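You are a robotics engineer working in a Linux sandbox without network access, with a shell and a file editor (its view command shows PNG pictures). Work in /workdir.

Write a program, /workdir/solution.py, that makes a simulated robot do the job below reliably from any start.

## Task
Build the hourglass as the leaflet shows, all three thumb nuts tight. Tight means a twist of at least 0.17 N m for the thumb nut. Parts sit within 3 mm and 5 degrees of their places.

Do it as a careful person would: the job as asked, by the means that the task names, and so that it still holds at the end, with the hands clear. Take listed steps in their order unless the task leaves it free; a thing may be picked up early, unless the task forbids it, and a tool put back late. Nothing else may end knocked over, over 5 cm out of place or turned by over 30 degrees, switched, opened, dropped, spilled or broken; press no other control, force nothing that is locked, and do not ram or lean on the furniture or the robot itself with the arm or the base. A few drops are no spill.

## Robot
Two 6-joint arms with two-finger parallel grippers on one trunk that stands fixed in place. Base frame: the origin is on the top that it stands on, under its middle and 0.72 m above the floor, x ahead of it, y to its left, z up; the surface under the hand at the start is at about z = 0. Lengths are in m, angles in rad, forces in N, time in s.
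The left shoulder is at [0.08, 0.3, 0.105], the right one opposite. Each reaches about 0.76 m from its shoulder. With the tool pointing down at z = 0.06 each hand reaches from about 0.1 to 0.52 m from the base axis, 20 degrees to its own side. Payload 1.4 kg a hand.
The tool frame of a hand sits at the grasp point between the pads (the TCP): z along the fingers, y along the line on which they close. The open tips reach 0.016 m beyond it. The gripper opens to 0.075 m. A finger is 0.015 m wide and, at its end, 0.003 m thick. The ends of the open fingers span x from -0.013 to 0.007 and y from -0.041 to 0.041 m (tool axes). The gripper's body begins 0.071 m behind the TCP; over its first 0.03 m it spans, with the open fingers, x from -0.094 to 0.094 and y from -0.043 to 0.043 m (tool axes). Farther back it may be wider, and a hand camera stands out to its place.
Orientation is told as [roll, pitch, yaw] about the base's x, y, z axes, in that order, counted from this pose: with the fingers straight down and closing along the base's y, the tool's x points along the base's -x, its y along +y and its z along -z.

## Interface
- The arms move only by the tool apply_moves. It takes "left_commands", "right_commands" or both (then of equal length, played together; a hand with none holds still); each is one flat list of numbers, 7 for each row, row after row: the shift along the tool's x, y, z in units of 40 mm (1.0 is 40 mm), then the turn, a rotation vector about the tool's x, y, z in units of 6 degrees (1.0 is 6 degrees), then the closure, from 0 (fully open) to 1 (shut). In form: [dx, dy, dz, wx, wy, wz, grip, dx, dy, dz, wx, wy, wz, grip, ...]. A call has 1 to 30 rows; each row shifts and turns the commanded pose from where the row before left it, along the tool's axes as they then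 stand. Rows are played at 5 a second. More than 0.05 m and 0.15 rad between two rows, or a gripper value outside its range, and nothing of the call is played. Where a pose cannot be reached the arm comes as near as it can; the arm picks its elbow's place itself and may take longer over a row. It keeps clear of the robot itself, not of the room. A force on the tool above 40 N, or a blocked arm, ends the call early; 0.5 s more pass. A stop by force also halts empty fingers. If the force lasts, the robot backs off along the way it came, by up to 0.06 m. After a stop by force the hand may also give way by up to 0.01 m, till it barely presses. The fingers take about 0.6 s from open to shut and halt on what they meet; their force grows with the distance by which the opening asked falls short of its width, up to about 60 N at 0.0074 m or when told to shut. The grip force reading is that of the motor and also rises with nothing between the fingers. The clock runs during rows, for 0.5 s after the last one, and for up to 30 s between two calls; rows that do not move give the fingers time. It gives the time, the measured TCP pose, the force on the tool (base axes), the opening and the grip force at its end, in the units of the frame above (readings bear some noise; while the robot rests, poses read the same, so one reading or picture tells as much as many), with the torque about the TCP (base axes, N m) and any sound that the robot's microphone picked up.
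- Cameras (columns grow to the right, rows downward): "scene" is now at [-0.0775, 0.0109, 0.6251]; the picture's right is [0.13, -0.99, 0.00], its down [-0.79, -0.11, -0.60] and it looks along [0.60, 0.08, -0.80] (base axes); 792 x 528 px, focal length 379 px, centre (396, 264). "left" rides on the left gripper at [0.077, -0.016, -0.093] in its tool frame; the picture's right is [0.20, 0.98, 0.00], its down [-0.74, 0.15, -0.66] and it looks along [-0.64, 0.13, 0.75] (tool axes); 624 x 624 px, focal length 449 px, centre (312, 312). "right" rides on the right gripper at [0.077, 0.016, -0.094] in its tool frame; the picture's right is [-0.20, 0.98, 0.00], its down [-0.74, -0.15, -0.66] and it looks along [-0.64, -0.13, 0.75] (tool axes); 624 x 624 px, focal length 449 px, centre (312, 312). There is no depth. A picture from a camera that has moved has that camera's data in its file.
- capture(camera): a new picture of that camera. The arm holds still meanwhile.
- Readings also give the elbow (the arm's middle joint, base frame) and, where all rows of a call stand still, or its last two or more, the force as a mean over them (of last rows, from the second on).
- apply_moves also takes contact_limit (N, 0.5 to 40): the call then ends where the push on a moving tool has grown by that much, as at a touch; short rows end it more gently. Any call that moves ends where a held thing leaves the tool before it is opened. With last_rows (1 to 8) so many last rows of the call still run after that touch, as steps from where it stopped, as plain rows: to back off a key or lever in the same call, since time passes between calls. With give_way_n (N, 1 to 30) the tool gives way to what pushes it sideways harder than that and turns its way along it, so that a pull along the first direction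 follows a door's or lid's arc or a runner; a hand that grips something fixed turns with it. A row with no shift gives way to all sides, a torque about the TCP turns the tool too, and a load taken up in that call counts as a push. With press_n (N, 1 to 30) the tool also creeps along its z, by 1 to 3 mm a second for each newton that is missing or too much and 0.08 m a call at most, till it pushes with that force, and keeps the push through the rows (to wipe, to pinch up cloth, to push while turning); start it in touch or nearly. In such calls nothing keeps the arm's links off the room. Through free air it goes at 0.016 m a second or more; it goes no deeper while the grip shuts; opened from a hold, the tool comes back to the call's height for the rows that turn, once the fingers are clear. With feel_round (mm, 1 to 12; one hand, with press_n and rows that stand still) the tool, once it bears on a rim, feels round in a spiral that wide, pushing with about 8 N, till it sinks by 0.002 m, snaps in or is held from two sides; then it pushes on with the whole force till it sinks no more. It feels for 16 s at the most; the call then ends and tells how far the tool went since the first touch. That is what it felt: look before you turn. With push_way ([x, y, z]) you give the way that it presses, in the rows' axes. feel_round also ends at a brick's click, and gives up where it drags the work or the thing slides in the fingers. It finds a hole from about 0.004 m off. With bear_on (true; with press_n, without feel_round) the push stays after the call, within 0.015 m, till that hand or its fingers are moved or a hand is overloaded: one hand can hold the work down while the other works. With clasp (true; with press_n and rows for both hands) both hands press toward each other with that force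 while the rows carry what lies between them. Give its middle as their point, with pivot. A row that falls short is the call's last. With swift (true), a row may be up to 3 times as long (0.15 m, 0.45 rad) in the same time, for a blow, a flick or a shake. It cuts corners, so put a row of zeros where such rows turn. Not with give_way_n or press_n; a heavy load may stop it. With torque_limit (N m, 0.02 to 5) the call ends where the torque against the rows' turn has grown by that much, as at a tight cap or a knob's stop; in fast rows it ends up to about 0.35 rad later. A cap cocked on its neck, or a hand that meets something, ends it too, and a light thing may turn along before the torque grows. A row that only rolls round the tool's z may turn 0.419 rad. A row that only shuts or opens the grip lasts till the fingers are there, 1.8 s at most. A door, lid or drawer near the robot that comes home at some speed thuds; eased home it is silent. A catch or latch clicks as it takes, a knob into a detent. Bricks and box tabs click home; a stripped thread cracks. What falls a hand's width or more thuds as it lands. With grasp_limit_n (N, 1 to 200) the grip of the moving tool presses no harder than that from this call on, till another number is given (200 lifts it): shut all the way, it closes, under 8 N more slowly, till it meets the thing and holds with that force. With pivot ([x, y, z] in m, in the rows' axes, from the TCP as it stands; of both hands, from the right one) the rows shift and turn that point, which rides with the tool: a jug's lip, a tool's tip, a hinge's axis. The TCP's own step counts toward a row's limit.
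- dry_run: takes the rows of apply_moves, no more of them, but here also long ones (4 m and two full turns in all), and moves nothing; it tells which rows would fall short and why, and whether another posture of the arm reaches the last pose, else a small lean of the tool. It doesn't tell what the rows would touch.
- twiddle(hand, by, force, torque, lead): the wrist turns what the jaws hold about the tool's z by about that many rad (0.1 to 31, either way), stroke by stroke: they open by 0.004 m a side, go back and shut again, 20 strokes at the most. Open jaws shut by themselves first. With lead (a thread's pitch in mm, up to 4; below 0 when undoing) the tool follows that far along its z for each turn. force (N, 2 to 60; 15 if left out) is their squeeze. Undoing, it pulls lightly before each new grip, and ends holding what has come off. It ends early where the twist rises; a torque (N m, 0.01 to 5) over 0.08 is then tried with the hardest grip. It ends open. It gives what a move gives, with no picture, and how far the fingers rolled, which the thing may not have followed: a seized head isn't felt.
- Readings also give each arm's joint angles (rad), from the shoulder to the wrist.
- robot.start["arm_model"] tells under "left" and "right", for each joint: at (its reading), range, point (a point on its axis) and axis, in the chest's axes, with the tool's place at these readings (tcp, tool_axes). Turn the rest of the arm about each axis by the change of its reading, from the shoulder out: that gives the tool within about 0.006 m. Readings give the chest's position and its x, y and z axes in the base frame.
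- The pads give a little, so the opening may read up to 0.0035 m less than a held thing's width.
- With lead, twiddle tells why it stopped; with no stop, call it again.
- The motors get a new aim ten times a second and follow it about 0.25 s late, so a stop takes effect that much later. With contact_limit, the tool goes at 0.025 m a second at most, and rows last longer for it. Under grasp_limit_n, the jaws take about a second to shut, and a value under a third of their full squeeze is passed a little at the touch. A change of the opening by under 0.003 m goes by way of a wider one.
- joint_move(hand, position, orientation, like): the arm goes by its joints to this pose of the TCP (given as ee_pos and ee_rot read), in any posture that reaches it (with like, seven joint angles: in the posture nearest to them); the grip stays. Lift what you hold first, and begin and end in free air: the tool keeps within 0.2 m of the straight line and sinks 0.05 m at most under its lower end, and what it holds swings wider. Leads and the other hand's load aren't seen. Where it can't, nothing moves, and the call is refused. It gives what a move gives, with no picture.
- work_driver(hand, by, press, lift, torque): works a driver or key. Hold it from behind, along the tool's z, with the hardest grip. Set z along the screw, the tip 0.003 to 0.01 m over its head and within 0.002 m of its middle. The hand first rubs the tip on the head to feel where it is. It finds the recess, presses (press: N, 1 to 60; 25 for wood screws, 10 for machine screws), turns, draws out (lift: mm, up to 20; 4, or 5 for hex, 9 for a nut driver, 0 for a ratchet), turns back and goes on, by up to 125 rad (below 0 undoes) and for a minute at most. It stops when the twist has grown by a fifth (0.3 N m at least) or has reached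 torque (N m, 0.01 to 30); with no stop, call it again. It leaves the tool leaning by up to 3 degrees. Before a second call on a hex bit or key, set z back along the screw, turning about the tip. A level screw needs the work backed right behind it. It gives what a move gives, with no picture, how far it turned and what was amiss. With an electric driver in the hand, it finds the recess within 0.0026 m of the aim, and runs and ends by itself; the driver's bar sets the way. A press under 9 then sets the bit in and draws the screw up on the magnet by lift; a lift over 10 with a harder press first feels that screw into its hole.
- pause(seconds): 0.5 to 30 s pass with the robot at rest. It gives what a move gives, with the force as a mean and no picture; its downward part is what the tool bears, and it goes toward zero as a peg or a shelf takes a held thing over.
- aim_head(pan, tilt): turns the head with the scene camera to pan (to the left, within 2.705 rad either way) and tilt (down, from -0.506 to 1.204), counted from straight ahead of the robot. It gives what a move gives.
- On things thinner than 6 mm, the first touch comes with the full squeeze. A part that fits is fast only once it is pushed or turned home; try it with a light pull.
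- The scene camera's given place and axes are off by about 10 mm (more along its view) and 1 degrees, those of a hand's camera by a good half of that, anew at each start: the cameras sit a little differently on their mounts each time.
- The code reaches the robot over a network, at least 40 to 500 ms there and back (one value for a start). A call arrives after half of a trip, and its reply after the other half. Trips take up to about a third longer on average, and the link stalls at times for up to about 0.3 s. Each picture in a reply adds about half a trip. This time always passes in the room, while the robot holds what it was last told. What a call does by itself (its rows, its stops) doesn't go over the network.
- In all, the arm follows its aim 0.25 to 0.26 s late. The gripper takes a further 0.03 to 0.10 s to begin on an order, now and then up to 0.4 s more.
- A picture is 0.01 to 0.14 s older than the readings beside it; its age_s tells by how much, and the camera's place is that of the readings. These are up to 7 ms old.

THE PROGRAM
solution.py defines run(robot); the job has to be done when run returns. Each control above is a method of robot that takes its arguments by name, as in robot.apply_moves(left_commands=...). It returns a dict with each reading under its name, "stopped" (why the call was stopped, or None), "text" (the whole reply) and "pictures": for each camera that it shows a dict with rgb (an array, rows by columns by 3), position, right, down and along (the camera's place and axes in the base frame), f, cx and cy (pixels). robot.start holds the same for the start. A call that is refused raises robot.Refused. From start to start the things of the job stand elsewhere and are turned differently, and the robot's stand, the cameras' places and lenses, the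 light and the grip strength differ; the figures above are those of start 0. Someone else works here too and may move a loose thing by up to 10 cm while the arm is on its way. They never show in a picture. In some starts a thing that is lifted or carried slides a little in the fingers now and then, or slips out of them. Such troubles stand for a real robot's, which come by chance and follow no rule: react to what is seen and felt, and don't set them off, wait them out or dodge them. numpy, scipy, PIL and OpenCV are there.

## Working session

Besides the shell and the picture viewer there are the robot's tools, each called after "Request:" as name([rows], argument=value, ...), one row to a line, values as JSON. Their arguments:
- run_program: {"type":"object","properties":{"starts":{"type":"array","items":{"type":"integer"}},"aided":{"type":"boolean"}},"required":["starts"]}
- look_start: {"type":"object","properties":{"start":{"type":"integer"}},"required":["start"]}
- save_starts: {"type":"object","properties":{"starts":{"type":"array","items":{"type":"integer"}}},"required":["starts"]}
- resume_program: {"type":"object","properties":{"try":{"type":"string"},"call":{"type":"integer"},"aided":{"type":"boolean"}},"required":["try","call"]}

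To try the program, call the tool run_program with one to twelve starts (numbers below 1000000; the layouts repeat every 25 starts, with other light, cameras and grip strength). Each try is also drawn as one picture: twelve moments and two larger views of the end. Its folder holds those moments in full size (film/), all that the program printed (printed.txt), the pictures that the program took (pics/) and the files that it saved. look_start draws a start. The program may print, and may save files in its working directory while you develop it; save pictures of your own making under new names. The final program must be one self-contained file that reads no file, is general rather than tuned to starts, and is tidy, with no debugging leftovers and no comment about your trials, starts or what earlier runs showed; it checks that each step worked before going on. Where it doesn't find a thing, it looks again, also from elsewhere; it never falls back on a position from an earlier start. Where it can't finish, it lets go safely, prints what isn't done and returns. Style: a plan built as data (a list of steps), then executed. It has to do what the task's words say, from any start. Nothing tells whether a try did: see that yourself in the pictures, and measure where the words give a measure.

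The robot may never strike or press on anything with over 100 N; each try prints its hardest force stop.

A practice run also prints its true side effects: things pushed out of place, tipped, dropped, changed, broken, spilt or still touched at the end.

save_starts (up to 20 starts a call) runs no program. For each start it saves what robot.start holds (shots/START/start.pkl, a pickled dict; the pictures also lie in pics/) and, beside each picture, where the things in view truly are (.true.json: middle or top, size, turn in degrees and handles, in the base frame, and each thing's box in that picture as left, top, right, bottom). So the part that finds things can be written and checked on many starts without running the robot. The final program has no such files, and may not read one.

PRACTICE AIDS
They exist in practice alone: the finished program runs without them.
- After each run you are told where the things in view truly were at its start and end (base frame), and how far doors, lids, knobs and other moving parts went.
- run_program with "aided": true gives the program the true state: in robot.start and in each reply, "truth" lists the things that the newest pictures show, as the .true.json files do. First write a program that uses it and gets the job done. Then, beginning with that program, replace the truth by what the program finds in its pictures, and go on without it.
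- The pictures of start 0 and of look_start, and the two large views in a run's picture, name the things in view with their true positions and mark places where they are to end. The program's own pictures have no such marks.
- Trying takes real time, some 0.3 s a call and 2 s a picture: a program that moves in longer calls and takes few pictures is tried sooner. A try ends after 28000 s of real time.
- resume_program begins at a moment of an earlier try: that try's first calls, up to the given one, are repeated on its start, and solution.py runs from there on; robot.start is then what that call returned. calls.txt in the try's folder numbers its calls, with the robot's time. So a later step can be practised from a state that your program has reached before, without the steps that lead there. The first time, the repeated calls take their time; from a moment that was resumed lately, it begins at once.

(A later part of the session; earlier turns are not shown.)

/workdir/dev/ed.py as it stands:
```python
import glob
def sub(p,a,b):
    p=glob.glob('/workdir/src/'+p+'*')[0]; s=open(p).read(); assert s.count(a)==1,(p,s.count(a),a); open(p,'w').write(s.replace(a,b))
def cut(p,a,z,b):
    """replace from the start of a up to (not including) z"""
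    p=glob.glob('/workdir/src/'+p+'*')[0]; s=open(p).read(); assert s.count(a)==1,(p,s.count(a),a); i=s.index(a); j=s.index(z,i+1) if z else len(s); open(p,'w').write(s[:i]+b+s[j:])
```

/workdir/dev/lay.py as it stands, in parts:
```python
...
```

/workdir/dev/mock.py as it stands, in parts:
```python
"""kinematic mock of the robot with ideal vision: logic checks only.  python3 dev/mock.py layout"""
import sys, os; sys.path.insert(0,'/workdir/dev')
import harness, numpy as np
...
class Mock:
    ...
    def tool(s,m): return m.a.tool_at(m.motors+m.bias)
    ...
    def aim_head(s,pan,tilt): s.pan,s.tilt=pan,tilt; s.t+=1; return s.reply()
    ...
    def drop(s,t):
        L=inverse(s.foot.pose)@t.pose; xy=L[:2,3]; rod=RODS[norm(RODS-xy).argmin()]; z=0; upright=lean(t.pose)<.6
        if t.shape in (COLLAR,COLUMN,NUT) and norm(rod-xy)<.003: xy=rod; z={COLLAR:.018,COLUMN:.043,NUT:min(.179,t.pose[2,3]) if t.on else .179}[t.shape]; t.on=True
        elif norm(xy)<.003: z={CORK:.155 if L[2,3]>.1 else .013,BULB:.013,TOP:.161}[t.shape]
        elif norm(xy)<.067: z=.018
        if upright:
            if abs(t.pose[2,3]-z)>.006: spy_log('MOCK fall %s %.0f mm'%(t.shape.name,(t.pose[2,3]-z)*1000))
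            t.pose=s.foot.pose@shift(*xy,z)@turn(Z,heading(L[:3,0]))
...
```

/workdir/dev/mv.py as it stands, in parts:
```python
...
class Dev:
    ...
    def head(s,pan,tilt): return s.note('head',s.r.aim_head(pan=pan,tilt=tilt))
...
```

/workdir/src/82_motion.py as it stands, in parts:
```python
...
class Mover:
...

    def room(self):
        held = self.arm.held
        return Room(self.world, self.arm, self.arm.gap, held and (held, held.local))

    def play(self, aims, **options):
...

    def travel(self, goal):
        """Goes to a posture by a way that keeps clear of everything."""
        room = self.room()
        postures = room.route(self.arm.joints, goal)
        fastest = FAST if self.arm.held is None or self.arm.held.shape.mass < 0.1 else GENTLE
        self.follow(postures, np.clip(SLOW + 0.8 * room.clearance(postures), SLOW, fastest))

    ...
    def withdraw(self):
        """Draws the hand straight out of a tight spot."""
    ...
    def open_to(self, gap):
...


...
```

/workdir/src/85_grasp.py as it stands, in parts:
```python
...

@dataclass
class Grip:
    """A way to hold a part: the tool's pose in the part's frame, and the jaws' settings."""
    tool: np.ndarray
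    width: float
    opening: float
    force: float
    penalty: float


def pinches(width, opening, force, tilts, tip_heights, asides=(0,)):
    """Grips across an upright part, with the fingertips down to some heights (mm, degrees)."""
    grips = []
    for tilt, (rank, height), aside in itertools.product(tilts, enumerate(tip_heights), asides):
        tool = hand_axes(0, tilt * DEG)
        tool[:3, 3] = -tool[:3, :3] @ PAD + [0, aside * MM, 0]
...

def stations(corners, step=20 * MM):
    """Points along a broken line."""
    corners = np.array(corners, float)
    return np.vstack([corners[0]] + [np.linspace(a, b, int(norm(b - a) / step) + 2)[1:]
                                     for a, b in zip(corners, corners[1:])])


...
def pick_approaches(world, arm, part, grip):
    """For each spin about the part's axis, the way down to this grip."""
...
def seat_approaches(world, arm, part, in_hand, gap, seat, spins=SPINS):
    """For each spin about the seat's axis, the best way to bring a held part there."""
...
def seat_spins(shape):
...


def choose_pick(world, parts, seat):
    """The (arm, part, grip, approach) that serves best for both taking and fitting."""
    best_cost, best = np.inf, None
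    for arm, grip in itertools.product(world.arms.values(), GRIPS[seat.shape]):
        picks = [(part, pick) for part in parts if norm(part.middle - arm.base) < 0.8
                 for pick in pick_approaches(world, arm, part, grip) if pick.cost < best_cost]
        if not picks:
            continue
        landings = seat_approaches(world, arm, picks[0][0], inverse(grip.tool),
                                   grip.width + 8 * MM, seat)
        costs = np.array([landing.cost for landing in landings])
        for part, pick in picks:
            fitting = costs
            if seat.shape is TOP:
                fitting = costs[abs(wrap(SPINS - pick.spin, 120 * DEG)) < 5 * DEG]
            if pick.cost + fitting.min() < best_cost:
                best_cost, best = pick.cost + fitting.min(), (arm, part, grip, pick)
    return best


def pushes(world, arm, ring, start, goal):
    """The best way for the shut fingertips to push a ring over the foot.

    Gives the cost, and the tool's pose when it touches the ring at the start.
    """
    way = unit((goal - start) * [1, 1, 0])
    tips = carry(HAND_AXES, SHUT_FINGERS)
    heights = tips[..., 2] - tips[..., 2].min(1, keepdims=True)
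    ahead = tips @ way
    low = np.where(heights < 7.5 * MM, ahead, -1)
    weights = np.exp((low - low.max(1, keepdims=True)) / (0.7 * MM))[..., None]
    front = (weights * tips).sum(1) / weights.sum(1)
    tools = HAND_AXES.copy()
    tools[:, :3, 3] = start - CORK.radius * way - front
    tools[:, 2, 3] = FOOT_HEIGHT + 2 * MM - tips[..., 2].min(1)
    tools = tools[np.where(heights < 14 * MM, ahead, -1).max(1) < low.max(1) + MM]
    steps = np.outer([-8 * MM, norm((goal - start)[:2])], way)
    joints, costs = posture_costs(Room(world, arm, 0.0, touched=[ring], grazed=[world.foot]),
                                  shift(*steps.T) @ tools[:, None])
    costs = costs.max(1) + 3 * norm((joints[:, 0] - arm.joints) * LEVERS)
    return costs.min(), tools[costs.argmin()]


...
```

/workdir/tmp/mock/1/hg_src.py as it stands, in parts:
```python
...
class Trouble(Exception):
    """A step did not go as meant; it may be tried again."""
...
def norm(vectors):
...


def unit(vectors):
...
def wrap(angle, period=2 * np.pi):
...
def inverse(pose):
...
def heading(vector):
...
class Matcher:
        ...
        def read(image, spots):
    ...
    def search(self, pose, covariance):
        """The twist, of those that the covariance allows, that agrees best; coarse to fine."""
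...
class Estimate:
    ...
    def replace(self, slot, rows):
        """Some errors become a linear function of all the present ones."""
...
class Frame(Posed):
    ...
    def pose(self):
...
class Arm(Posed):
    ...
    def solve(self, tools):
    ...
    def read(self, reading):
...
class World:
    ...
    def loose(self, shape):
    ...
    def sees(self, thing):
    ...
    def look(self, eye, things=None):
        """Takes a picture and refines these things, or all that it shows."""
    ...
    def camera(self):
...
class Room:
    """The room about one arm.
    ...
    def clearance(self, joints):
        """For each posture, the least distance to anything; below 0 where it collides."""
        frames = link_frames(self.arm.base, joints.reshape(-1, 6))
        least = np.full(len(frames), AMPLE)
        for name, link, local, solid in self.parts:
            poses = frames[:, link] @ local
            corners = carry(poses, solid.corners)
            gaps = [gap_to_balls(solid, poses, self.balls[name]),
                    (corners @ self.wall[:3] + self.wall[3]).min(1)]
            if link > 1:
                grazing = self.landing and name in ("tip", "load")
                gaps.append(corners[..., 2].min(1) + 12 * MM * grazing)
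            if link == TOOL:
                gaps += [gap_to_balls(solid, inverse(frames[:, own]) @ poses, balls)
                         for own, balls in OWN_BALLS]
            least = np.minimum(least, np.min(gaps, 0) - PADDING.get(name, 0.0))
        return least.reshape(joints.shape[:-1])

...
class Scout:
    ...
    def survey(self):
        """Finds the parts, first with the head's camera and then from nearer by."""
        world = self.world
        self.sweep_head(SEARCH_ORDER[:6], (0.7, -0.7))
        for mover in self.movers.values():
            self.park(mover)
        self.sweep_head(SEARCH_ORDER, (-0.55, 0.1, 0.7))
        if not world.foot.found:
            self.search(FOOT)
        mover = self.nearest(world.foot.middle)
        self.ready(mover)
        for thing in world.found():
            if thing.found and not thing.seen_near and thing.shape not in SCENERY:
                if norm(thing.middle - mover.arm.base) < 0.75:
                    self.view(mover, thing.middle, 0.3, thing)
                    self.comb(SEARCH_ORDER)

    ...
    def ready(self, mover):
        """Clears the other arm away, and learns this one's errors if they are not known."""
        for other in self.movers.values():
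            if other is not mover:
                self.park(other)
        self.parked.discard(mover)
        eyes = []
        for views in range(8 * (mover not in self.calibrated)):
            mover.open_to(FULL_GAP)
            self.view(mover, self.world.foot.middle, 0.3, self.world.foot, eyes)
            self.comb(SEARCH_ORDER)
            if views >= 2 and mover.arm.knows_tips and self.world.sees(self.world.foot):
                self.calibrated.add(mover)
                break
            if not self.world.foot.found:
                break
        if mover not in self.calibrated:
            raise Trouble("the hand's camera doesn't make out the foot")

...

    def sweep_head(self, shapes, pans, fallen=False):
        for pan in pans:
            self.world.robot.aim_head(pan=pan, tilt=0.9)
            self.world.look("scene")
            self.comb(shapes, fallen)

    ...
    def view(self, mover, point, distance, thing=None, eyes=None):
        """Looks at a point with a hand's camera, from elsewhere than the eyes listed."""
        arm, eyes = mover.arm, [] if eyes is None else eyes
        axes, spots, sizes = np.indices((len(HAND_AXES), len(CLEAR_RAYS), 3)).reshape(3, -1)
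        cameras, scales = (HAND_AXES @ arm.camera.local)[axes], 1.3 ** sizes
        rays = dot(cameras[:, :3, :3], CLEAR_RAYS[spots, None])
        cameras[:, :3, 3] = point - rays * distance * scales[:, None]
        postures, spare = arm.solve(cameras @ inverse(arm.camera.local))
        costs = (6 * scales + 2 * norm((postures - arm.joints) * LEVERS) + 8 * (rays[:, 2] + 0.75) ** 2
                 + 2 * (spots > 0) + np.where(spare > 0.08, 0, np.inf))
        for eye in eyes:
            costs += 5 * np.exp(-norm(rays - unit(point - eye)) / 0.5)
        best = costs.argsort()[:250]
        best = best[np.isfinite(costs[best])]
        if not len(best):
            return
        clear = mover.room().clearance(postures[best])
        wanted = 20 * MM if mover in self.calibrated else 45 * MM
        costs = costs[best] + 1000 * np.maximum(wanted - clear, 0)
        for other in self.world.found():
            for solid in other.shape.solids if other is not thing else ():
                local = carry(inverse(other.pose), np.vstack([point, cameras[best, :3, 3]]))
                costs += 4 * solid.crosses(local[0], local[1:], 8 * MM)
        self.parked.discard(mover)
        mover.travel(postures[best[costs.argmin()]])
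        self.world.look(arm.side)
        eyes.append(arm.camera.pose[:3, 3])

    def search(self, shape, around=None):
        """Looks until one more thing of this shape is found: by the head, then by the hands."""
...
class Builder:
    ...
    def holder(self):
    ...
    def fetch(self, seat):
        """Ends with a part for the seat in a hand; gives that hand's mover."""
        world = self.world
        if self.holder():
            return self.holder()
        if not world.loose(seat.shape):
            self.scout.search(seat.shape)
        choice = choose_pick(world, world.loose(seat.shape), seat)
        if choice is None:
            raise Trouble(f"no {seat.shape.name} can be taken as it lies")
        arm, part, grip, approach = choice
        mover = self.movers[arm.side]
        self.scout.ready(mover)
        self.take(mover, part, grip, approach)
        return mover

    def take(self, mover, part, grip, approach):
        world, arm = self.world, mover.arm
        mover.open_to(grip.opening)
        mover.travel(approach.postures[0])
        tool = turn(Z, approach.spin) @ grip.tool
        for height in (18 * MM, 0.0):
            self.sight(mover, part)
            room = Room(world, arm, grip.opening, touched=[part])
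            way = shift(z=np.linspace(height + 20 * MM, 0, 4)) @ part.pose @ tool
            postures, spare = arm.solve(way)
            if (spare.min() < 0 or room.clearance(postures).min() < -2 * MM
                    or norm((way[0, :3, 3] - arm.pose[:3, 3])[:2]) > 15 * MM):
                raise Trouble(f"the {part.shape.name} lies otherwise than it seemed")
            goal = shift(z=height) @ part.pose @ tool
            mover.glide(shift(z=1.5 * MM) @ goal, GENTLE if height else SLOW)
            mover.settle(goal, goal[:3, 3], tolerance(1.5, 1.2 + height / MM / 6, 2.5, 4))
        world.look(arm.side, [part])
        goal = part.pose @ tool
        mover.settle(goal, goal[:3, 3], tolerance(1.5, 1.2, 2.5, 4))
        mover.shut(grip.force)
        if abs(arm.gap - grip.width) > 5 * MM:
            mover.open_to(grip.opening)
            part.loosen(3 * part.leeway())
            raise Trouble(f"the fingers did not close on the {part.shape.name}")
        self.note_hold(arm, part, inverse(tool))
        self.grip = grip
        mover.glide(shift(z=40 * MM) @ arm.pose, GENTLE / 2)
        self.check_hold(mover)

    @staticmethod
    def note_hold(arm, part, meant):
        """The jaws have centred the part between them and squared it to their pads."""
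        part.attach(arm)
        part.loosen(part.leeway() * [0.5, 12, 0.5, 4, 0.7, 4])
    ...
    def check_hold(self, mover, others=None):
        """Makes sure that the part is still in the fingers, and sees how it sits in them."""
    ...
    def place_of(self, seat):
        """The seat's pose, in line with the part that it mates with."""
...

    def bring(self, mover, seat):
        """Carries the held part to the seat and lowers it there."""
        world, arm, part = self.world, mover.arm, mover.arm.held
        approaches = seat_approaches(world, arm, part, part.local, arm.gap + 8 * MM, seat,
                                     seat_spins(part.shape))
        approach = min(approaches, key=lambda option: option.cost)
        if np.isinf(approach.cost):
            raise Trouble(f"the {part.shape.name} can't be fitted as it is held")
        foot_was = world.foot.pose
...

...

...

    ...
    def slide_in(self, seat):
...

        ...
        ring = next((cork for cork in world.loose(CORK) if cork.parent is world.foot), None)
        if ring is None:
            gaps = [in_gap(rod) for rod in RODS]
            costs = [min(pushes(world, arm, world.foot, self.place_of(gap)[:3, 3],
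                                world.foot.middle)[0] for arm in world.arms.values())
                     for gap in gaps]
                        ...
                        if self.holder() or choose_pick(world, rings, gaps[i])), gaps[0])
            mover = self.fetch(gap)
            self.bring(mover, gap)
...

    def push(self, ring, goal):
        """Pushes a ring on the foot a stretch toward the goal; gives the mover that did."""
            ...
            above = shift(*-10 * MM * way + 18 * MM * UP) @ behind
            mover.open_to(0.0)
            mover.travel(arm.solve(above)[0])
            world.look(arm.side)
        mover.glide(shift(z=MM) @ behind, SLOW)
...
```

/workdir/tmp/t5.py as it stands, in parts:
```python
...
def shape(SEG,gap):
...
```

```bash
cd /workdir; cat > tmp/e1.py <<'E'
import sys; sys.path.insert(0,'/workdir/dev')
from ed import *
sub('85','''def stations(''','''@dataclass
class Pick:
    """Which arm takes which part, and how."""
    cost: float
    arm: Arm = None
    part: Thing = None
    grip: Grip = None
    approach: Approach = None


def cheapest(options):
    return min(options, key=lambda option: option.cost)


def stations(''')
cut('85','def choose_pick','def pushes','''def choose_pick(world, parts, seat):
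    """The pick that serves best for both taking and fitting."""
    best = Pick(np.inf)
    for arm, grip in itertools.product(world.arms.values(), GRIPS[seat.shape]):
        picks = [(part, pick) for part in parts if norm(part.middle - arm.base) < 0.8
                 for pick in pick_approaches(world, arm, part, grip) if pick.cost < best.cost]
        if not picks:
            continue
        landings = seat_approaches(world, arm, picks[0][0], inverse(grip.tool),
                                   grip.width + 8 * MM, seat)
        costs = np.array([landing.cost for landing in landings])
        for part, pick in picks:
            fitting = costs
            if seat.shape is TOP:
                fitting = costs[abs(wrap(SPINS - pick.spin, 120 * DEG)) < 5 * DEG]
            best = cheapest([best, Pick(pick.cost + fitting.min(), arm, part, grip, pick)])
    return best


''')
sub('85','''    costs = costs.max(1) + 3 * norm((joints[:, 0] - arm.joints) * LEVERS)
''','''    costs = costs.max(1) - 2 * np.exp(-norm((joints[:, 0] - arm.joints) * LEVERS) / 0.05)
''')
sub('92','''        choice = choose_pick(world, world.loose(seat.shape), seat)
        if choice is None:
            raise Trouble(f"no {seat.shape.name} can be taken as it lies")
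        arm, part, grip, approach = choice
        mover = self.movers[arm.side]
        self.scout.ready(mover)
        self.take(mover, part, grip, approach)
''','''        pick = choose_pick(world, world.loose(seat.shape), seat)
        if np.isinf(pick.cost):
            raise Trouble(f"no {seat.shape.name} can be taken as it lies")
        mover = self.movers[pick.arm.side]
        self.scout.ready(mover)
        self.take(mover, pick.part, pick.grip, pick.approach)
''')
cut('92','''            costs = [min(pushes(''','''            mover = self.fetch(gap)''','''            gap = min(gaps, key=self.cost_of_gap)
''')
sub('92','''    def push(self, ring, goal):''','''    def cost_of_gap(self, gap):
        """How hard it is to set a cork ring down in this gap and to push it on from there."""
        world, mover = self.world, self.holder()
        cost = min(pushes(world, arm, world.foot, self.place_of(gap)[:3, 3], world.foot.middle)[0]
                   for arm in world.arms.values())
        if mover:
            return cost + self.landing(mover, gap).cost
        return cost + choose_pick(world, world.loose(CORK), gap).cost

    def push(self, ring, goal):''')
cut('92','''    def bring(self''','''        if np.isinf(approach.cost)''','''    def landing(self, mover, seat):
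        arm, part = mover.arm, mover.arm.held
        return cheapest(seat_approaches(self.world, arm, part, part.local, arm.gap + 8 * MM, seat,
                                        seat_spins(part.shape)))

    def bring(self, mover, seat):
        """Carries the held part to the seat and lowers it there."""
        world, arm, part = self.world, mover.arm, mover.arm.held
        approach = self.landing(mover, seat)
''')
sub('92','''        if ring is None:
''','''        if ring is None:
            if not world.loose(CORK):
                self.scout.search(CORK)
''')
s=open('/workdir/dev/harness.py').read()
s=s.replace("    if hasattr(a,'shape') and hasattr(a.shape","    if hasattr(a,'cost'): return '<%.1f %s>'%(a.cost,'' if getattr(a,'grip',None) is None else '%s %s tilt %.0f'%(a.arm.side,(a.part.middle*1000).round(),np.degrees(np.arctan2(a.grip.tool[0,2],-a.grip.tool[2,2]))))\n    if hasattr(a,'shape') and hasattr(a.shape",1)
open('/workdir/dev/harness.py','w').write(s)
E
python3 tmp/e1.py; time timeout 550 python3 dev/mock.py 1; grep -v look tmp/mock/1/trace.txt | sed -n '/step 2/,$p' | head -n 150 | cut -c1-160
```

```text
Stopped: the foot is not where it had been seen. Not done: stand the bulb in the ring; put the other cork ring on the bulb; put a collar on rod 1; put a collar 
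step 3 calls 100 t 188 cpu 32 retries 5
  27   49.4 === step 2 lay a cork ring in the foot's recess
  27   49.4 slide_in ring
  27   49.4  cost_of_gap ring
  27   49.4   choose_pick World [ring] ring -> <2.7 left [443. 397.   6.] tilt -30> calls 0 cpu 1.1
  27   49.4  cost_of_gap ring
  27   49.4   choose_pick World [ring] ring -> <7.6 left [443. 397.   6.] tilt 20> calls 0 cpu 1.3
  27   49.4  cost_of_gap ring
  27   49.4   choose_pick World [ring] ring -> <3.3 left [443. 397.   6.] tilt 45> calls 0 cpu 1.1
  27   49.4  fetch ring
  27   49.4   choose_pick World [ring] ring -> <3.3 left [443. 397.   6.] tilt 45> calls 0 cpu 1.1
  27   49.4   ready left
  27   49.4   take left ring Grip <2.0 >
  28   50.5    open_to 0.058 -> None calls 1 cpu 0.0
  30   59.1    travel [ 0.051  0.155  1.952  0.537 -0.636 -0.83 ] -> None calls 2 cpu 1.1
  30   59.1    sight left ring
  32   61.6    glide P[439.8 391.9  38.3] 0.022 -> None calls 1 cpu 0.2
  32   61.6    settle P[439.8 391.9  36.8] [0.44  0.392 0.037] arr(6, 6) -> True calls 0 cpu 0.0
  32   61.6    sight left ring
  34   63.9    glide P[439.8 391.9  20.3] 0.007 -> None calls 1 cpu 0.1
  35   65.2    settle P[439.8 391.9  18.8] [0.44  0.392 0.019] arr(6, 6) -> True calls 1 cpu 0.1
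  36   65.6    settle P[439.8 391.9  18.8] [0.44  0.392 0.019] arr(6, 6) -> True calls 0 cpu 0.0
  37   66.9    shut 8 -> None calls 1 cpu 0.0 gap 39.0
  38   69.4    glide P[439.8 391.9  58.7] 0.011 -> None calls 1 cpu 0.2
  38   69.4    check_hold left
  39   69.8  bring left ring
  39   69.8   landing left ring
  40   75.7   travel [-0.352 -0.389  2.528  0.225  0.118  0.123] -> None calls 1 cpu 1.0
  40   75.7   check_hold left
  42   79.2   glide arr(4, 4, 4) 0.011 -> None calls 1 cpu 0.3
  43   80.7   glide arr(1, 4, 4) 0.011 -> None calls 1 cpu 0.1
  43   80.7  release left ring
  44   81.8   open_to 0.052 -> None calls 1 cpu 0.0
  45   85.1   withdraw  -> None calls 1 cpu 0.4
  45   85.1  locate left ring
  46   85.5  push ring [0.412 0.139 0.013]
  46   85.5   ready left
  47   87.0   withdraw  -> None calls 1 cpu 0.1
  48   88.1   open_to 0 -> None calls 1 cpu 0.0
  49   93.0   travel [-0.411 -0.545  2.769  0.176 -0.286 -1.695] -> None calls 1 cpu 0.8
  51   96.3   glide P[331.2 186.1  35.3] 0.007 -> None calls 1 cpu 0.3
  51   96.3   settle P[331.2 186.1  34.3] [0.331 0.186 0.034] arr(6, 6) -> True calls 0 cpu 0.0
  52  100.8   glide P[349.3 175.6  34.3] 0.0035 -> None calls 1 cpu 0.5
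  53  102.3   glide P[345.6 177.7  33.8] 0.007 -> None calls 1 cpu 0.1
  53  102.3  locate left ring
  54  102.7  push ring [0.412 0.139 0.013]
  54  102.7   ready left
  55  104.0   glide P[345.4 177.2  35.3] 0.007 -> None calls 1 cpu 0.1
  57  106.6   settle P[345.4 177.2  34.3] [0.345 0.177 0.034] arr(6, 6) -> True calls 2 cpu 0.1
  58  110.7   glide P[363.7 166.9  34.3] 0.0035 -> None calls 1 cpu 0.4
  59  112.2   glide P[360.2 168.9  34.3] 0.007 -> None calls 1 cpu 0.1
  59  112.2  locate left ring
  60  112.6  push ring [0.412 0.139 0.013]
  60  112.6   ready left
  61  113.9   glide P[360.3 168.5  35.3] 0.007 -> None calls 1 cpu 0.0
  61  113.9   settle P[360.3 168.5  34.3] [0.36  0.169 0.034] arr(6, 6) -> True calls 0 cpu 0.0
  62  117.2   glide P[373.4 161.2  34.3] 0.0035 -> None calls 1 cpu 0.2
  63  118.7   glide P[370.  163.2  34.4] 0.007 -> None calls 1 cpu 0.1
  63  118.7  locate left ring
  64  119.1  push ring [0.412 0.139 0.013]
  64  119.1   ready left
  65  120.4   glide P[370.2 163.2  35.3] 0.007 -> None calls 1 cpu 0.1
  66  121.7   settle P[370.2 163.2  34.3] [0.37  0.163 0.034] arr(6, 6) -> True calls 1 cpu 0.1
  67  124.8   glide P[383.1 155.9  34.3] 0.0035 -> None calls 1 cpu 0.3
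  68  126.3   glide P[379.5 157.8  34.2] 0.007 -> None calls 1 cpu 0.1
  68  126.3  locate left ring
  69  126.7 === step 3 stand the bulb in the ring
  69  126.7 fit bulb
  69  126.7  fetch bulb
  69  126.7   choose_pick World [bulb] bulb -> <0.6 left [538. 430.  76.] tilt 35> calls 0 cpu 0.3
  69  126.7   ready left
  69  126.7   take left bulb Grip <0.2 >
  69  126.7     MOCK touch tip marble foot -6.6
  70  127.8    open_to 0.046 -> None calls 1 cpu 0.0
  70  127.8     MOCK touch tip marble foot -1.8
  72  138.2    travel [ 0.253  0.581  0.755  1.197 -0.055 -0.079] -> None calls 2 cpu 2.0
  72  138.2    sight left bulb
  74  141.5    glide P[533.3 428.4 178.6] 0.022 -> None calls 1 cpu 0.2
  74  141.5    settle P[533.3 428.4 177.1] [0.533 0.428 0.177] arr(6, 6) -> True calls 0 cpu 0.0
  74  141.5    sight left bulb
  76  144.4    glide P[533.3 428.4 160.6] 0.007 -> None calls 1 cpu 0.2
  77  145.7    settle P[533.3 428.4 159.1] [0.533 0.428 0.159] arr(6, 6) -> True calls 1 cpu 0.1
  78  146.1    settle P[533.3 428.4 159.1] [0.533 0.428 0.159] arr(6, 6) -> True calls 0 cpu 0.0
  79  147.4    shut 15 -> None calls 1 cpu 0.1 gap 23.0
  80  150.7    glide P[533.4 428.4 199.2] 0.011 -> None calls 1 cpu 0.3
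  80  150.7    check_hold left
  81  151.1  bring left bulb
  81  151.1   landing left bulb
  82  157.6   travel [-0.333  0.42   1.075  1.15  -0.368 -0.586] -> None calls 1 cpu 1.1
  82  157.6   check_hold left
  83  158.0 PRINT   the foot is not where it had been seen; trying again
  83  158.0 recover 
  84  159.7  withdraw  -> None calls 1 cpu 0.2
  84  159.7 === step 3 stand the bulb in the ring
  84  159.7 fit bulb
  84  159.7  fetch bulb
  84  159.7  bring left bulb
  84  159.7   landing left bulb
  85  161.6   travel [-0.333  0.42   1.074  1.151 -0.368 -0.587] -> None calls 1 cpu 0.3
  85  161.6   check_hold left
  86  162.0 PRINT   the foot is not where it had been seen; trying again
  86  162.0 recover 
  87  163.7  withdraw  -> None calls 1 cpu 0.1
  87  163.7 === step 3 stand the bulb in the ring
  87  163.7 fit bulb
  87  163.7  fetch bulb
  87  163.7  bring left bulb
  87  163.7   landing left bulb
  88  165.4   travel [-0.333  0.42   1.075  1.151 -0.369 -0.587] -> None calls 1 cpu 0.2
  88  165.4   check_hold left
  89  165.8 PRINT   the foot is not where it had been seen; trying again
  89  165.8 recover 
  90  167.3  withdraw  -> None calls 1 cpu 0.1
  90  167.3 === step 3 stand the bulb in the ring
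  90  167.3 fit bulb
  90  167.3  fetch bulb
  90  167.3  bring left bulb
  90  167.3   landing left bulb
  91  168.8   travel [-0.333  0.42   1.075  1.151 -0.368 -0.587] -> None calls 1 cpu 0.2
  91  168.8   check_hold left
  92  169.2 PRINT   the foot is not where it had been seen; trying again
  92  169.2 recover 
  93  170.9  withdraw  -> None calls 1 cpu 0.1
  93  170.9 === step 3 stand the bulb in the ring
  93  170.9 fit bulb
  93  170.9  fetch bulb
  93  170.9  bring left bulb
  93  170.9   landing left bulb
  94  172.6   travel [-0.333  0.421  1.073  1.153 -0.369 -0.587] -> None calls 1 cpu 0.2
  94  172.6   check_hold left
  95  173.0 PRINT   the foot is not where it had been seen; trying again
  95  173.0 recover 
  96  174.7  withdraw  -> None calls 1 cpu 0.1
  96  174.7 === step 3 stand the bulb in the ring
  96  174.7 fit bulb
  96  174.7  fetch bulb
  96  174.7  bring left bulb
  96  174.7   landing left bulb
  97  176.4   travel [-0.334  0.42   1.075  1.151 -0.369 -0.587] -> None calls 1 cpu 0.2
  97  176.4   check_hold left
  98  176.8 PRINT Stopped: the foot is not where it had been seen. Not done: stand the bulb in the ring; put the other cork ring on the bulb; put a collar on ro
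  98  176.8 let_go 
 100  187.8  travel [ 1.43 -0.15  1.3   1.45  0.    0.  ] -> None calls 2 cpu 1.6
real	0m33.008s
user	0m31.686s
sys	0m0.493s
```

```bash
cd /workdir; cat > tmp/e1.py <<'E'
import sys; sys.path.insert(0,'/workdir/dev')
from ed import *
sub('92','''        self.check_hold(mover)
        if not world.sees(world.foot) or norm((world.foot.pose - foot_was)[:3, 3]) > 8 * MM:
            raise Trouble("the foot is not where it had been seen")
''','''        self.check_hold(mover)
        if not world.sees(world.foot):
            self.scout.glance(world.foot.middle)
        if world.foot.misses or norm((world.foot.pose - foot_was)[:3, 3]) > 8 * MM:
            raise Trouble("the foot is not where it had been seen")
''')
sub('90','''    def sweep_head(self''','''    def glance(self, point):
        """Looks at a point with the head's camera."""
        way = point - self.world.head.pose[:3, 3]
        self.world.robot.aim_head(pan=float(heading(way)),
                                  tilt=float(min(np.arctan2(-way[2], norm(way[:2])), 1.2)))
        self.world.look("scene")

    def sweep_head(self''')
sub('82','''    def room(self):
        held = self.arm.held
        return Room(self.world, self.arm, self.arm.gap, held and (held, held.local))
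''','''    def room(self, gap=None):
        held = self.arm.held
        return Room(self.world, self.arm, gap or self.arm.gap, held and (held, held.local))
''')
sub('82','''    def travel(self, goal):
        """Goes to a posture by a way that keeps clear of everything."""
        room = self.room()
''','''    def travel(self, goal, gap=None):
        """Goes to a posture by a way that keeps clear of everything, with the jaws set so."""
        if gap is not None and abs(gap - self.arm.gap) > 2 * MM:
            if self.room(gap).clearance(self.arm.joints) < 8 * MM:
                self.withdraw()
            self.open_to(gap)
        room = self.room()
''')
sub('92','''        mover.open_to(grip.opening)
        mover.travel(approach.postures[0])
''','''        mover.travel(approach.postures[0], grip.opening)
''')
sub('92','''            mover.open_to(0.0)
            mover.travel(arm.solve(above)[0])
''','''            mover.travel(arm.solve(above)[0], 0.0)
''')
sub('90','''            mover.open_to(FULL_GAP)
            self.view''','''            self.view''')
sub('90','''        clear = mover.room().clearance(postures[best])
''','''        gap = None if arm.knows_tips else FULL_GAP
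        clear = mover.room(gap).clearance(postures[best])
''')
sub('90','mover.travel(postures[best[costs.argmin()]])','mover.travel(postures[best[costs.argmin()]], gap)')
sub('90','costs += 5 * np.exp(-norm(rays - unit(point - eye)) / 0.5)','costs += 9 * np.exp(-norm(rays - unit(point - eye)) / 0.4)')
s=open('/workdir/dev/harness.py').read()
s=s.replace("QUIET={'holder',","QUIET={'holder','fetch','ready','landing','cost_of_gap','check_hold','sight','fit',")
open('/workdir/dev/harness.py','w').write(s)
E
python3 tmp/e1.py; time timeout 550 python3 dev/mock.py 1; grep -E "===|PRINT|MOCK|Error|choose|stroke " tmp/mock/1/trace.txt | sed -n '/step 3/,$p' | head -n 70 | cut -c1-160
```

```text
Stopped: the fingers did not close on the cork ring. Not done: put the other cork ring on the bulb; put a collar on rod 1; put a collar on rod 2; put a collar o
step 4 calls 187 t 364 cpu 53 retries 5
  66  124.6 === step 3 stand the bulb in the ring
  66  124.6 choose_pick World [bulb] bulb -> <0.6 left [538. 430.  76.] tilt 35> calls 0 cpu 0.3
  91  174.7 === step 4 put the other cork ring on the bulb
 111  227.1 choose_pick World [ring] ring -> <0.7 left [214. 428.   6.] tilt 27> calls 0 cpu 0.2
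 135  281.5 PRINT   the cork ring doesn't sit right; trying again
 136  283.2 === step 4 put the other cork ring on the bulb
 136  283.2 choose_pick World [ring] ring -> <1.4 left [415. 140. 161.] tilt 40> calls 0 cpu 0.2
 146  296.5 PRINT   the fingers did not close on the cork ring; trying again
 147  299.4 === step 4 put the other cork ring on the bulb
 147  299.4 choose_pick World [ring] ring -> <1.4 left [414. 140. 161.] tilt 40> calls 0 cpu 0.2
 156  311.0 PRINT   the fingers did not close on the cork ring; trying again
 157  314.7 === step 4 put the other cork ring on the bulb
 157  314.7 choose_pick World [ring] ring -> <1.4 left [414. 140. 161.] tilt 27> calls 0 cpu 0.2
 166  326.9 PRINT   the fingers did not close on the cork ring; trying again
 167  331.0 === step 4 put the other cork ring on the bulb
 167  331.0 choose_pick World [ring] ring -> <1.4 left [414. 140. 161.] tilt 27> calls 0 cpu 0.2
 176  343.0 PRINT   the fingers did not close on the cork ring; trying again
 177  346.5 === step 4 put the other cork ring on the bulb
 177  346.5 choose_pick World [ring] ring -> <1.4 left [414. 140. 161.] tilt 27> calls 0 cpu 0.3
 186  358.1 PRINT Stopped: the fingers did not close on the cork ring. Not done: put the other cork ring on the bulb; put a collar on rod 1; put a collar on rod
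real	0m54.006s
user	0m52.163s
sys	0m0.554s
```

```bash
cd /workdir; sed -n '/step 3/,/PRINT/p' tmp/mock/1/trace.txt | cut -c1-200 | awk 'NR<42 || NR>78'
```

```text
  66  124.6 === step 3 stand the bulb in the ring
  66  124.6 choose_pick World [bulb] bulb -> <0.6 left [538. 430.  76.] tilt 35> calls 0 cpu 0.3
  66  124.6 take left bulb Grip <0.2 >
  67  128.5   withdraw  -> None calls 1 cpu 0.5
  68  129.6   open_to 0.046 -> None calls 1 cpu 0.0
  70  138.6  travel [0.279 0.581 0.756 1.195 0.06  0.086] 0.046 -> None calls 4 cpu 1.7
  71  139.0  look left cpu 0.0 bulb(0,0,-0)
  72  141.9  glide P[533.3 429.2 178.5] 0.022 -> None calls 1 cpu 0.3
  72  141.9  settle P[533.3 429.2 177. ] [0.533 0.429 0.177] arr(6, 6) -> True calls 0 cpu 0.0
  73  142.3  look left cpu 0.0 bulb(0,0,-0) colu(0,0,-0)
  74  144.8  glide P[533.3 429.2 160.5] 0.007 -> None calls 1 cpu 0.2
  74  144.8  settle P[533.3 429.2 159. ] [0.533 0.429 0.159] arr(6, 6) -> True calls 0 cpu 0.0
  75  145.2  look left cpu 0.0 bulb(0,0,-0)
  75  145.2  settle P[533.3 429.3 159. ] [0.533 0.429 0.159] arr(6, 6) -> True calls 0 cpu 0.0
  76  146.5  shut 15 -> None calls 1 cpu 0.1 gap 23.0
  77  149.8  glide P[533. 429. 200.] 0.011 -> None calls 1 cpu 0.3
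  78  150.2  look left cpu 0.0 bulb(-0,0,0 t2/2) colu(0,0,-0)
  78  150.2 bring left bulb
  79  157.1  travel [-0.334  0.419  1.072  1.153 -0.37  -0.587] -> None calls 1 cpu 1.0
  80  157.5  look left cpu 0.1 bulb(0,0,-0) colu(0,0,-0) colu(0,0,-0) colu(-0,-0,-0)
  80  157.5  glance [0.412 0.139 0.092]
  82  158.9   look scene cpu 0.2 foot(-0,-0,-0) top(-0,0,-0) leaf bulb(-0,-0,-0) colu(0,-0,-0) coll(0,-0,-0) colu(0,-0,-0) nut(-0,-0,-0) colu(-0,-0,-0) coll(0,-0,-0) nut(-0,-0,-0) ring(0,0,-0)
  83  164.0  glide arr(8, 4, 4) 0.011 -> None calls 1 cpu 0.5
  83  164.0  enter left bulb 4.887
  83  164.0   line_up left bulb 4.887 0
  84  164.4    look left cpu 0.0 foot(-0,-0,-0) bulb(0,-0,-0)
  85  165.7    settle P[408.1 136.9 189. ] [0.413 0.139 0.029] arr(6, 6) -> True calls 1 cpu 0.1
  86  166.1    look left cpu 0.0 foot(-0,-0,-0) bulb(-0,-0,-0)
  88  169.9  glide arr(1, 4, 4) 0.011 -> None calls 1 cpu 0.1
  88  169.9 release left bulb
  89  171.0  open_to 0.036 -> None calls 1 cpu 0.0
  90  174.3  withdraw  -> None calls 1 cpu 0.3
  90  174.3 locate left bulb
  91  174.7  look left cpu 0.1 foot(-0,-0,-0) leaf bulb(-0,-0,-0) colu(0,-0,-0) colu(0,-0,-0) colu(-0,-0,-0)
  91  174.7 === step 4 put the other cork ring on the bulb
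  91  174.7 search ring
  92  180.8  travel [ 1.43 -0.15  1.3   1.45  0.    0.  ] -> None calls 1 cpu 0.9
  92  180.8  sweep_head [ring] [0.7]
  94  182.2   look scene cpu 0.2 foot(-0,-0,-0) top(-0,0,-0) leaf bulb(-0,0,-0) colu(0,0,-0) coll(0,0,-0) nut(-0,-0,0) colu(0,-0,-0) coll(0,0,-0) nut(-0,0,-0) colu(-0,-0,-0) coll(0,-0,-0) nut(-0,-0,-0
  94  182.2  sweep_head [ring] [0.1]
  96  183.6   look scene cpu 0.1 foot(-0,-0,-0) top(-0,0,-0) leaf bulb(0,-0,-0) colu(0,0,-0) coll(0,0,-0) nut(-0,-0,0) colu(-0,-0,-0) coll(0,0,-0) nut(-0,-0,-0) colu(-0,-0,-0) coll(0,-0,-0) nut(-0,-0,
 127  270.8  enter left ring 2.793
 127  270.8   line_up left ring 2.793 0
 128  271.2    look left cpu 0.1 foot(-0,0,-0) bulb(0,0,-0) ring(-0,0,-0)
 129  272.5    settle P[409.7 139.9 190. ] [0.413 0.14  0.169] arr(6, 6) -> True calls 1 cpu 0.1
 130  272.9    look left cpu 0.1 foot(-0,0,-0) bulb(0,0,-0) ring(-0,0,-0)
 132  276.7  glide arr(1, 4, 4) 0.011 -> None calls 1 cpu 0.1
 132  276.7 release left ring
 133  277.8  open_to 0.052 -> None calls 1 cpu 0.0
 134  281.1  withdraw  -> None calls 1 cpu 0.4
 134  281.1 locate left ring
 135  281.5  look left cpu 0.1 foot(-0,0,-0) colu(-0,0,-0) colu(-0,0,-0) colu(-0,0,-0) ring(0,0,-0)
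 135  281.5 PRINT   the cork ring doesn't sit right; trying again
```

```bash
cd /workdir; sed -i 's/elif norm(xy)<.003: z=/elif norm(xy)<.005: xy=0*xy; z=/; s/norm(rod-xy)<.003/norm(rod-xy)<.005/' dev/mock.py; time timeout 550 python3 dev/mock.py 1; grep -E "===|PRINT|MOCK|Error|choose|stroke " tmp/mock/1/trace.txt | sed -n '/step 4/,$p' | head -n 60 | cut -c1-160
```

```text
Stopped: a marble top is nowhere to be seen. Not done: put the marble top on; screw a thumb nut tight on rod 1; screw a thumb nut tight on rod 2; screw a thumb 
step 11 calls 550 t 1363 cpu 166 retries 5
  91  174.7 === step 4 put the other cork ring on the bulb
 111  226.9 choose_pick World [ring] ring -> <0.7 left [214. 429.   6.] tilt 27> calls 0 cpu 0.2
 136  284.6 === step 5 put a collar on rod 1
 136  284.6 choose_pick World [collar,collar,collar] collar -> <3.4 left [335. 322.  13.] tilt 42> calls 0 cpu 1.1
 155  317.8   MOCK fall brass collar 58 mm
 158  322.0 === step 6 put a collar on rod 2
 158  322.0 choose_pick World [collar,collar] collar -> <3.6 left [216. 261.  13.] tilt 42> calls 0 cpu 0.9
 177  355.4   MOCK fall brass collar 57 mm
 180  359.8 === step 7 put a collar on rod 3
 180  359.8 choose_pick World [collar] collar -> <5.3 left [360. -44.  13.] tilt 27> calls 0 cpu 0.6
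 200  391.3   MOCK fall brass collar 91 mm
 206  406.7 === step 8 put a column on rod 1
 206  406.7 choose_pick World [column,column,column] column -> <1.4 left [485. 257.  67.] tilt 35> calls 0 cpu 0.9
 232  454.9 === step 9 put a column on rod 2
 232  454.9 choose_pick World [column,column] column -> <1.3 left [529. 297.  67.] tilt 35> calls 0 cpu 0.6
 257  497.2 === step 10 put a column on rod 3
 257  497.2 choose_pick World [column] column -> <1.8 left [574. 337.  67.] tilt 45> calls 0 cpu 0.4
 280  536.0   MOCK fall walnut column 25 mm
 283  540.2 === step 11 put the marble top on
 283  540.2 choose_pick World [top] top -> <0.6 left [195. -92.   6.] tilt 27> calls 0 cpu 0.5
 314  584.2   MOCK fall marble top 148 mm
 324  609.0 PRINT   the marble top is not to be seen in its place; trying again
 325  610.5 === step 11 put the marble top on
 335  627.5    MOCK unreachable [-2.02  -0.411  1.294  3.33   0.58   2.462]
 335  627.5    MOCK unreachable [-1.972 -0.407  1.293  3.33   0.603  2.434]
 335  627.5    MOCK unreachable [-1.924 -0.402  1.293  3.33   0.626  2.406]
 335  627.5    MOCK unreachable [-1.877 -0.398  1.293  3.33   0.649  2.379]
 335  627.5    MOCK unreachable [-1.829 -0.393  1.292  3.329  0.672  2.351]
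 335  627.5    MOCK unreachable [-1.784 -0.411  1.309  3.31   0.686  2.324]
 340  653.3    MOCK unreachable [-1.636 -0.749  2.103  2.591 -0.14   1.962]
 340  653.3    MOCK unreachable [-1.704 -0.67   2.106  2.594 -0.151  1.984]
 340  653.3    MOCK unreachable [-1.772 -0.591  2.108  2.596 -0.161  2.007]
 340  653.3    MOCK unreachable [-1.84  -0.51   2.111  2.598 -0.171  2.029]
 340  653.3    MOCK unreachable [-1.908 -0.429  2.113  2.599 -0.181  2.051]
 340  653.3    MOCK unreachable [-1.946 -0.453  2.101  2.61  -0.186  2.063]
 340  653.3    MOCK unreachable [-1.946 -0.548  2.083  2.625 -0.187  2.063]
 340  653.3    MOCK unreachable [-1.946 -0.642  2.063  2.639 -0.187  2.063]
 340  653.3    MOCK unreachable [-1.946 -0.734  2.043  2.652 -0.187  2.063]
 368  755.8 PRINT   a marble top is nowhere to be seen; trying again
 369  757.3 === step 11 put the marble top on
 380  777.4    MOCK unreachable [-2.067 -0.409  1.292  3.334  0.557  2.49 ]
 380  777.4    MOCK unreachable [-2.02  -0.405  1.292  3.334  0.58   2.462]
 380  777.4    MOCK unreachable [-1.972 -0.4    1.291  3.333  0.603  2.434]
 380  777.4    MOCK unreachable [-1.924 -0.396  1.291  3.333  0.626  2.407]
 380  777.4    MOCK unreachable [-1.876 -0.391  1.291  3.333  0.649  2.379]
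 380  777.4    MOCK unreachable [-1.828 -0.386  1.29   3.333  0.672  2.351]
 380  777.4    MOCK unreachable [-1.783 -0.405  1.307  3.313  0.686  2.325]
 380  777.4    MOCK unreachable [-1.738 -0.423  1.323  3.294  0.701  2.298]
 385  803.0    MOCK unreachable [-1.628 -0.751  2.101  2.592 -0.139  1.96 ]
 385  803.0    MOCK unreachable [-1.696 -0.672  2.104  2.595 -0.149  1.982]
 385  803.0    MOCK unreachable [-1.764 -0.592  2.106  2.598 -0.16   2.004]
 385  803.0    MOCK unreachable [-1.832 -0.511  2.109  2.599 -0.17   2.026]
 385  803.0    MOCK unreachable [-1.9   -0.429  2.111  2.601 -0.18   2.048]
 385  803.0    MOCK unreachable [-1.945 -0.407  2.106  2.607 -0.186  2.063]
 385  803.0    MOCK unreachable [-1.945 -0.529  2.083  2.625 -0.186  2.063]
 385  803.0    MOCK unreachable [-1.945 -0.624  2.064  2.639 -0.187  2.063]
 385  803.0    MOCK unreachable [-1.945 -0.717  2.044  2.652 -0.187  2.063]
 413  905.7 PRINT   a marble top is nowhere to be seen; trying again
 414  907.2 === step 11 put the marble top on
 425  927.3    MOCK unreachable [-2.066 -0.409  1.293  3.334  0.558  2.489]
real	2m46.507s
user	2m45.582s
sys	0m0.481s
```

```bash
cd /workdir; cat > tmp/e1.py <<'E'
import sys; sys.path.insert(0,'/workdir/dev')
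from ed import *
sub('80','''        least = np.full(len(frames), AMPLE)
''','''        wrist_out = dot(frames[:, 4, :3, 3] - self.arm.base, frames[:, 0, :3, 0])
        least = np.minimum(AMPLE, wrist_out - 40 * MM)
''')
E
python3 tmp/e1.py; sed -n '/step 11/,/PRINT/p' tmp/mock/1/trace.txt | cut -c1-200 | head -60
```

```text
 283  540.2 === step 11 put the marble top on
 283  540.2 choose_pick World [top] top -> <0.6 left [195. -92.   6.] tilt 27> calls 0 cpu 0.5
 283  540.2 take left top Grip <0.4 >
 284  541.3   open_to 0.072 -> None calls 1 cpu 0.0
 285  545.2  travel [-1.335  0.266  1.726  0.678  0.02   0.039] 0.072 -> None calls 2 cpu 0.6
 286  545.6  look left cpu 0.0 top(-0,-0,-0)
 287  547.7  glide P[153.5 -96.3  39.9] 0.022 -> None calls 1 cpu 0.2
 287  547.7  settle P[153.5 -96.3  38.4] [ 0.153 -0.096  0.038] arr(6, 6) -> True calls 0 cpu 0.0
 288  548.1  look left cpu 0.0 top(-0,-0,-0)
 289  550.0  glide P[153.5 -96.3  21.9] 0.007 -> None calls 1 cpu 0.1
 289  550.0  settle P[153.5 -96.3  20.4] [ 0.153 -0.096  0.02 ] arr(6, 6) -> True calls 0 cpu 0.0
 290  550.4  look left cpu 0.0 top(-0,-0,-0)
 290  550.4  settle P[153.5 -96.3  20.4] [ 0.153 -0.096  0.02 ] arr(6, 6) -> True calls 0 cpu 0.0
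 291  551.7  shut 45 -> None calls 1 cpu 0.0 gap 52.0
 292  554.0  glide P[153.3 -96.   61.3] 0.011 -> None calls 1 cpu 0.2
 293  554.4  look left cpu 0.0 top(-0,0,-0 t4/4)
 293  554.4 bring left top
 295  562.4  travel [-0.516  0.191  1.259  1.23   0.083  0.164] -> None calls 2 cpu 1.0
 296  562.8  look left cpu 0.1 top(0,-0,-0 t3/3) colu(-0,-0,-0)
 296  562.8  glance [0.412 0.139 0.092]
 298  564.2   look scene cpu 0.3 foot(-0,-0,-0) leaf bulb(-0,-0,-0) colu(0,-0,-0) coll(-0,-0,-0) colu(0,-0,-0) coll(0,-0,-0) nut(-0,-0,-0) colu(-0,-0,-0) coll(0,-0,-0) nut(-0,-0,-0) held?(0,-0,-0 t3/3
 299  566.1  glide arr(2, 4, 4) 0.011 -> None calls 1 cpu 0.1
 299  566.1  enter left top 4.189
 299  566.1   line_up left top 4.189 0
 300  566.5    look left cpu 0.1 colu(0,-0,-0) top(0,-0,-0 t4/4)
 304  571.7    settle P[381.3 110.1 209.3] [0.411 0.139 0.188] arr(6, 6) -> True calls 4 cpu 0.2
 305  572.1    look left cpu 0.1 bulb(-0,-0,-0) colu(-0,-0,-0) top(-0,-0,-0)
 307  575.5   line_up left top 4.189 0
 308  575.9    look left cpu 0.1 bulb(-0,-0,-0) colu(0,-0,-0) top(-0,-0,-0 t2/2)
 311  579.8    settle P[381.4 110.  209.3] [0.411 0.139 0.188] arr(6, 6) -> True calls 3 cpu 0.2
 312  580.2    look left cpu 0.1 bulb(-0,-0,-0) colu(0,-0,-0) top(-0,-0,-0)
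 314  584.2  glide arr(1, 4, 4) 0.011 -> None calls 1 cpu 0.2
 314  584.2 release left top
 314  584.2   MOCK fall marble top 148 mm
 315  585.3  open_to 0.065 -> None calls 1 cpu 0.0
 316  588.6  withdraw  -> None calls 1 cpu 0.4
 316  588.6 locate left top
 317  589.0  look left cpu 0.1 !top(-0,-0,143) leaf
 317  589.0  view left [0.416 0.136 0.167] 0.2 top [[0.291 0.169 0.283]]
 318  593.9   travel [-0.433  0.066  1.318  1.395  0.13   1.725] None -> None calls 1 cpu 0.7
 319  594.3   look left cpu 0.1 !top(-0,-0,143) nut(-0,-0,-0)
 319  594.3  view left [0.416 0.136 0.167] 0.2 top [[0.291 0.169 0.283],[0.403 0.261 0.314]]
 321  604.3   travel [-0.615  0.024  1.41   1.328 -0.42  -1.842] None -> None calls 2 cpu 1.0
 322  604.7   look left cpu 0.1 foot(-0,-0,-0) !top(-0,-0,143) coll(-0,-0,-0) nut(-0,-0,-0) colu(-0,-0,-0)
 322  604.7  view left [0.416 0.136 0.167] 0.2 top [[0.291 0.169 0.283],[0.403 0.261 0.314],[0.322 0.028 0.3  ]]
 323  608.6   travel [-0.013  0.162  1.363  1.449  0.535 -1.891] None -> None calls 1 cpu 0.4
 324  609.0   look left cpu 0.1 !top(-0,-0,143) nut(0,-0,-0) nut(-0,-0,-0)
 324  609.0  forget top -> None calls 0 cpu 0.0
 324  609.0 PRINT   the marble top is not to be seen in its place; trying again
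 325  610.5 === step 11 put the marble top on
 325  610.5 search top
 326  615.6  travel [ 1.43 -0.15  1.3   1.45  0.    0.  ] -> None calls 1 cpu 0.5
 326  615.6  sweep_head [top] [0.7]
 328  617.0   look scene cpu 0.1 foot(-0,-0,-0) leaf bulb(-0,-0,-0) colu(0,-0,-0) coll(-0,-0,-0) nut(0,-0,-0) colu(-0,-0,-0) coll(0,-0,-0) nut(-0,-0,-0) colu(-0,-0,-0) coll(-0,-0,-0) nut(-0,-0,-0) rin
 328  617.0  sweep_head [top] [0.1]
 330  618.4   look scene cpu 0.2 foot(-0,-0,-0) leaf bulb(-0,-0,-0) colu(0,-0,-0) coll(-0,-0,-0) nut(-0,-0,-0) colu(-0,-0,-0) coll(-0,-0,-0) nut(-0,-0,-0) colu(-0,-0,-0) coll(-0,-0,-0) nut(-0,-0,-0) r
 330  618.4  sweep_head [top] [-0.55]
 332  619.8   look scene cpu 0.1 foot(-0,-0,-0) leaf bulb(-0,-0,-0) colu(0,-0,-0) coll(-0,-0,-0) nut(-0,-0,-0) colu(-0,-0,-0) coll(-0,-0,-0) nut(-0,-0,-0) colu(-0,-0,-0) coll(0,-0,-0) nut(-0,-0,-0) ri
 332  619.8  sweep_head [top] [1.2]
 334  621.2   look scene cpu 0.1 foot(-0,-0,-0) leaf bulb(-0,-0,-0) colu(0,-0,-0) coll(-0,-0,-0) nut(0,-0,-0) colu(-0,-0,-0) coll(-0,-0,-0) nut(-0,-0,-0) colu(0,-0,-0) coll(0,-0,-0) nut(-0,-0,-0) ring
```

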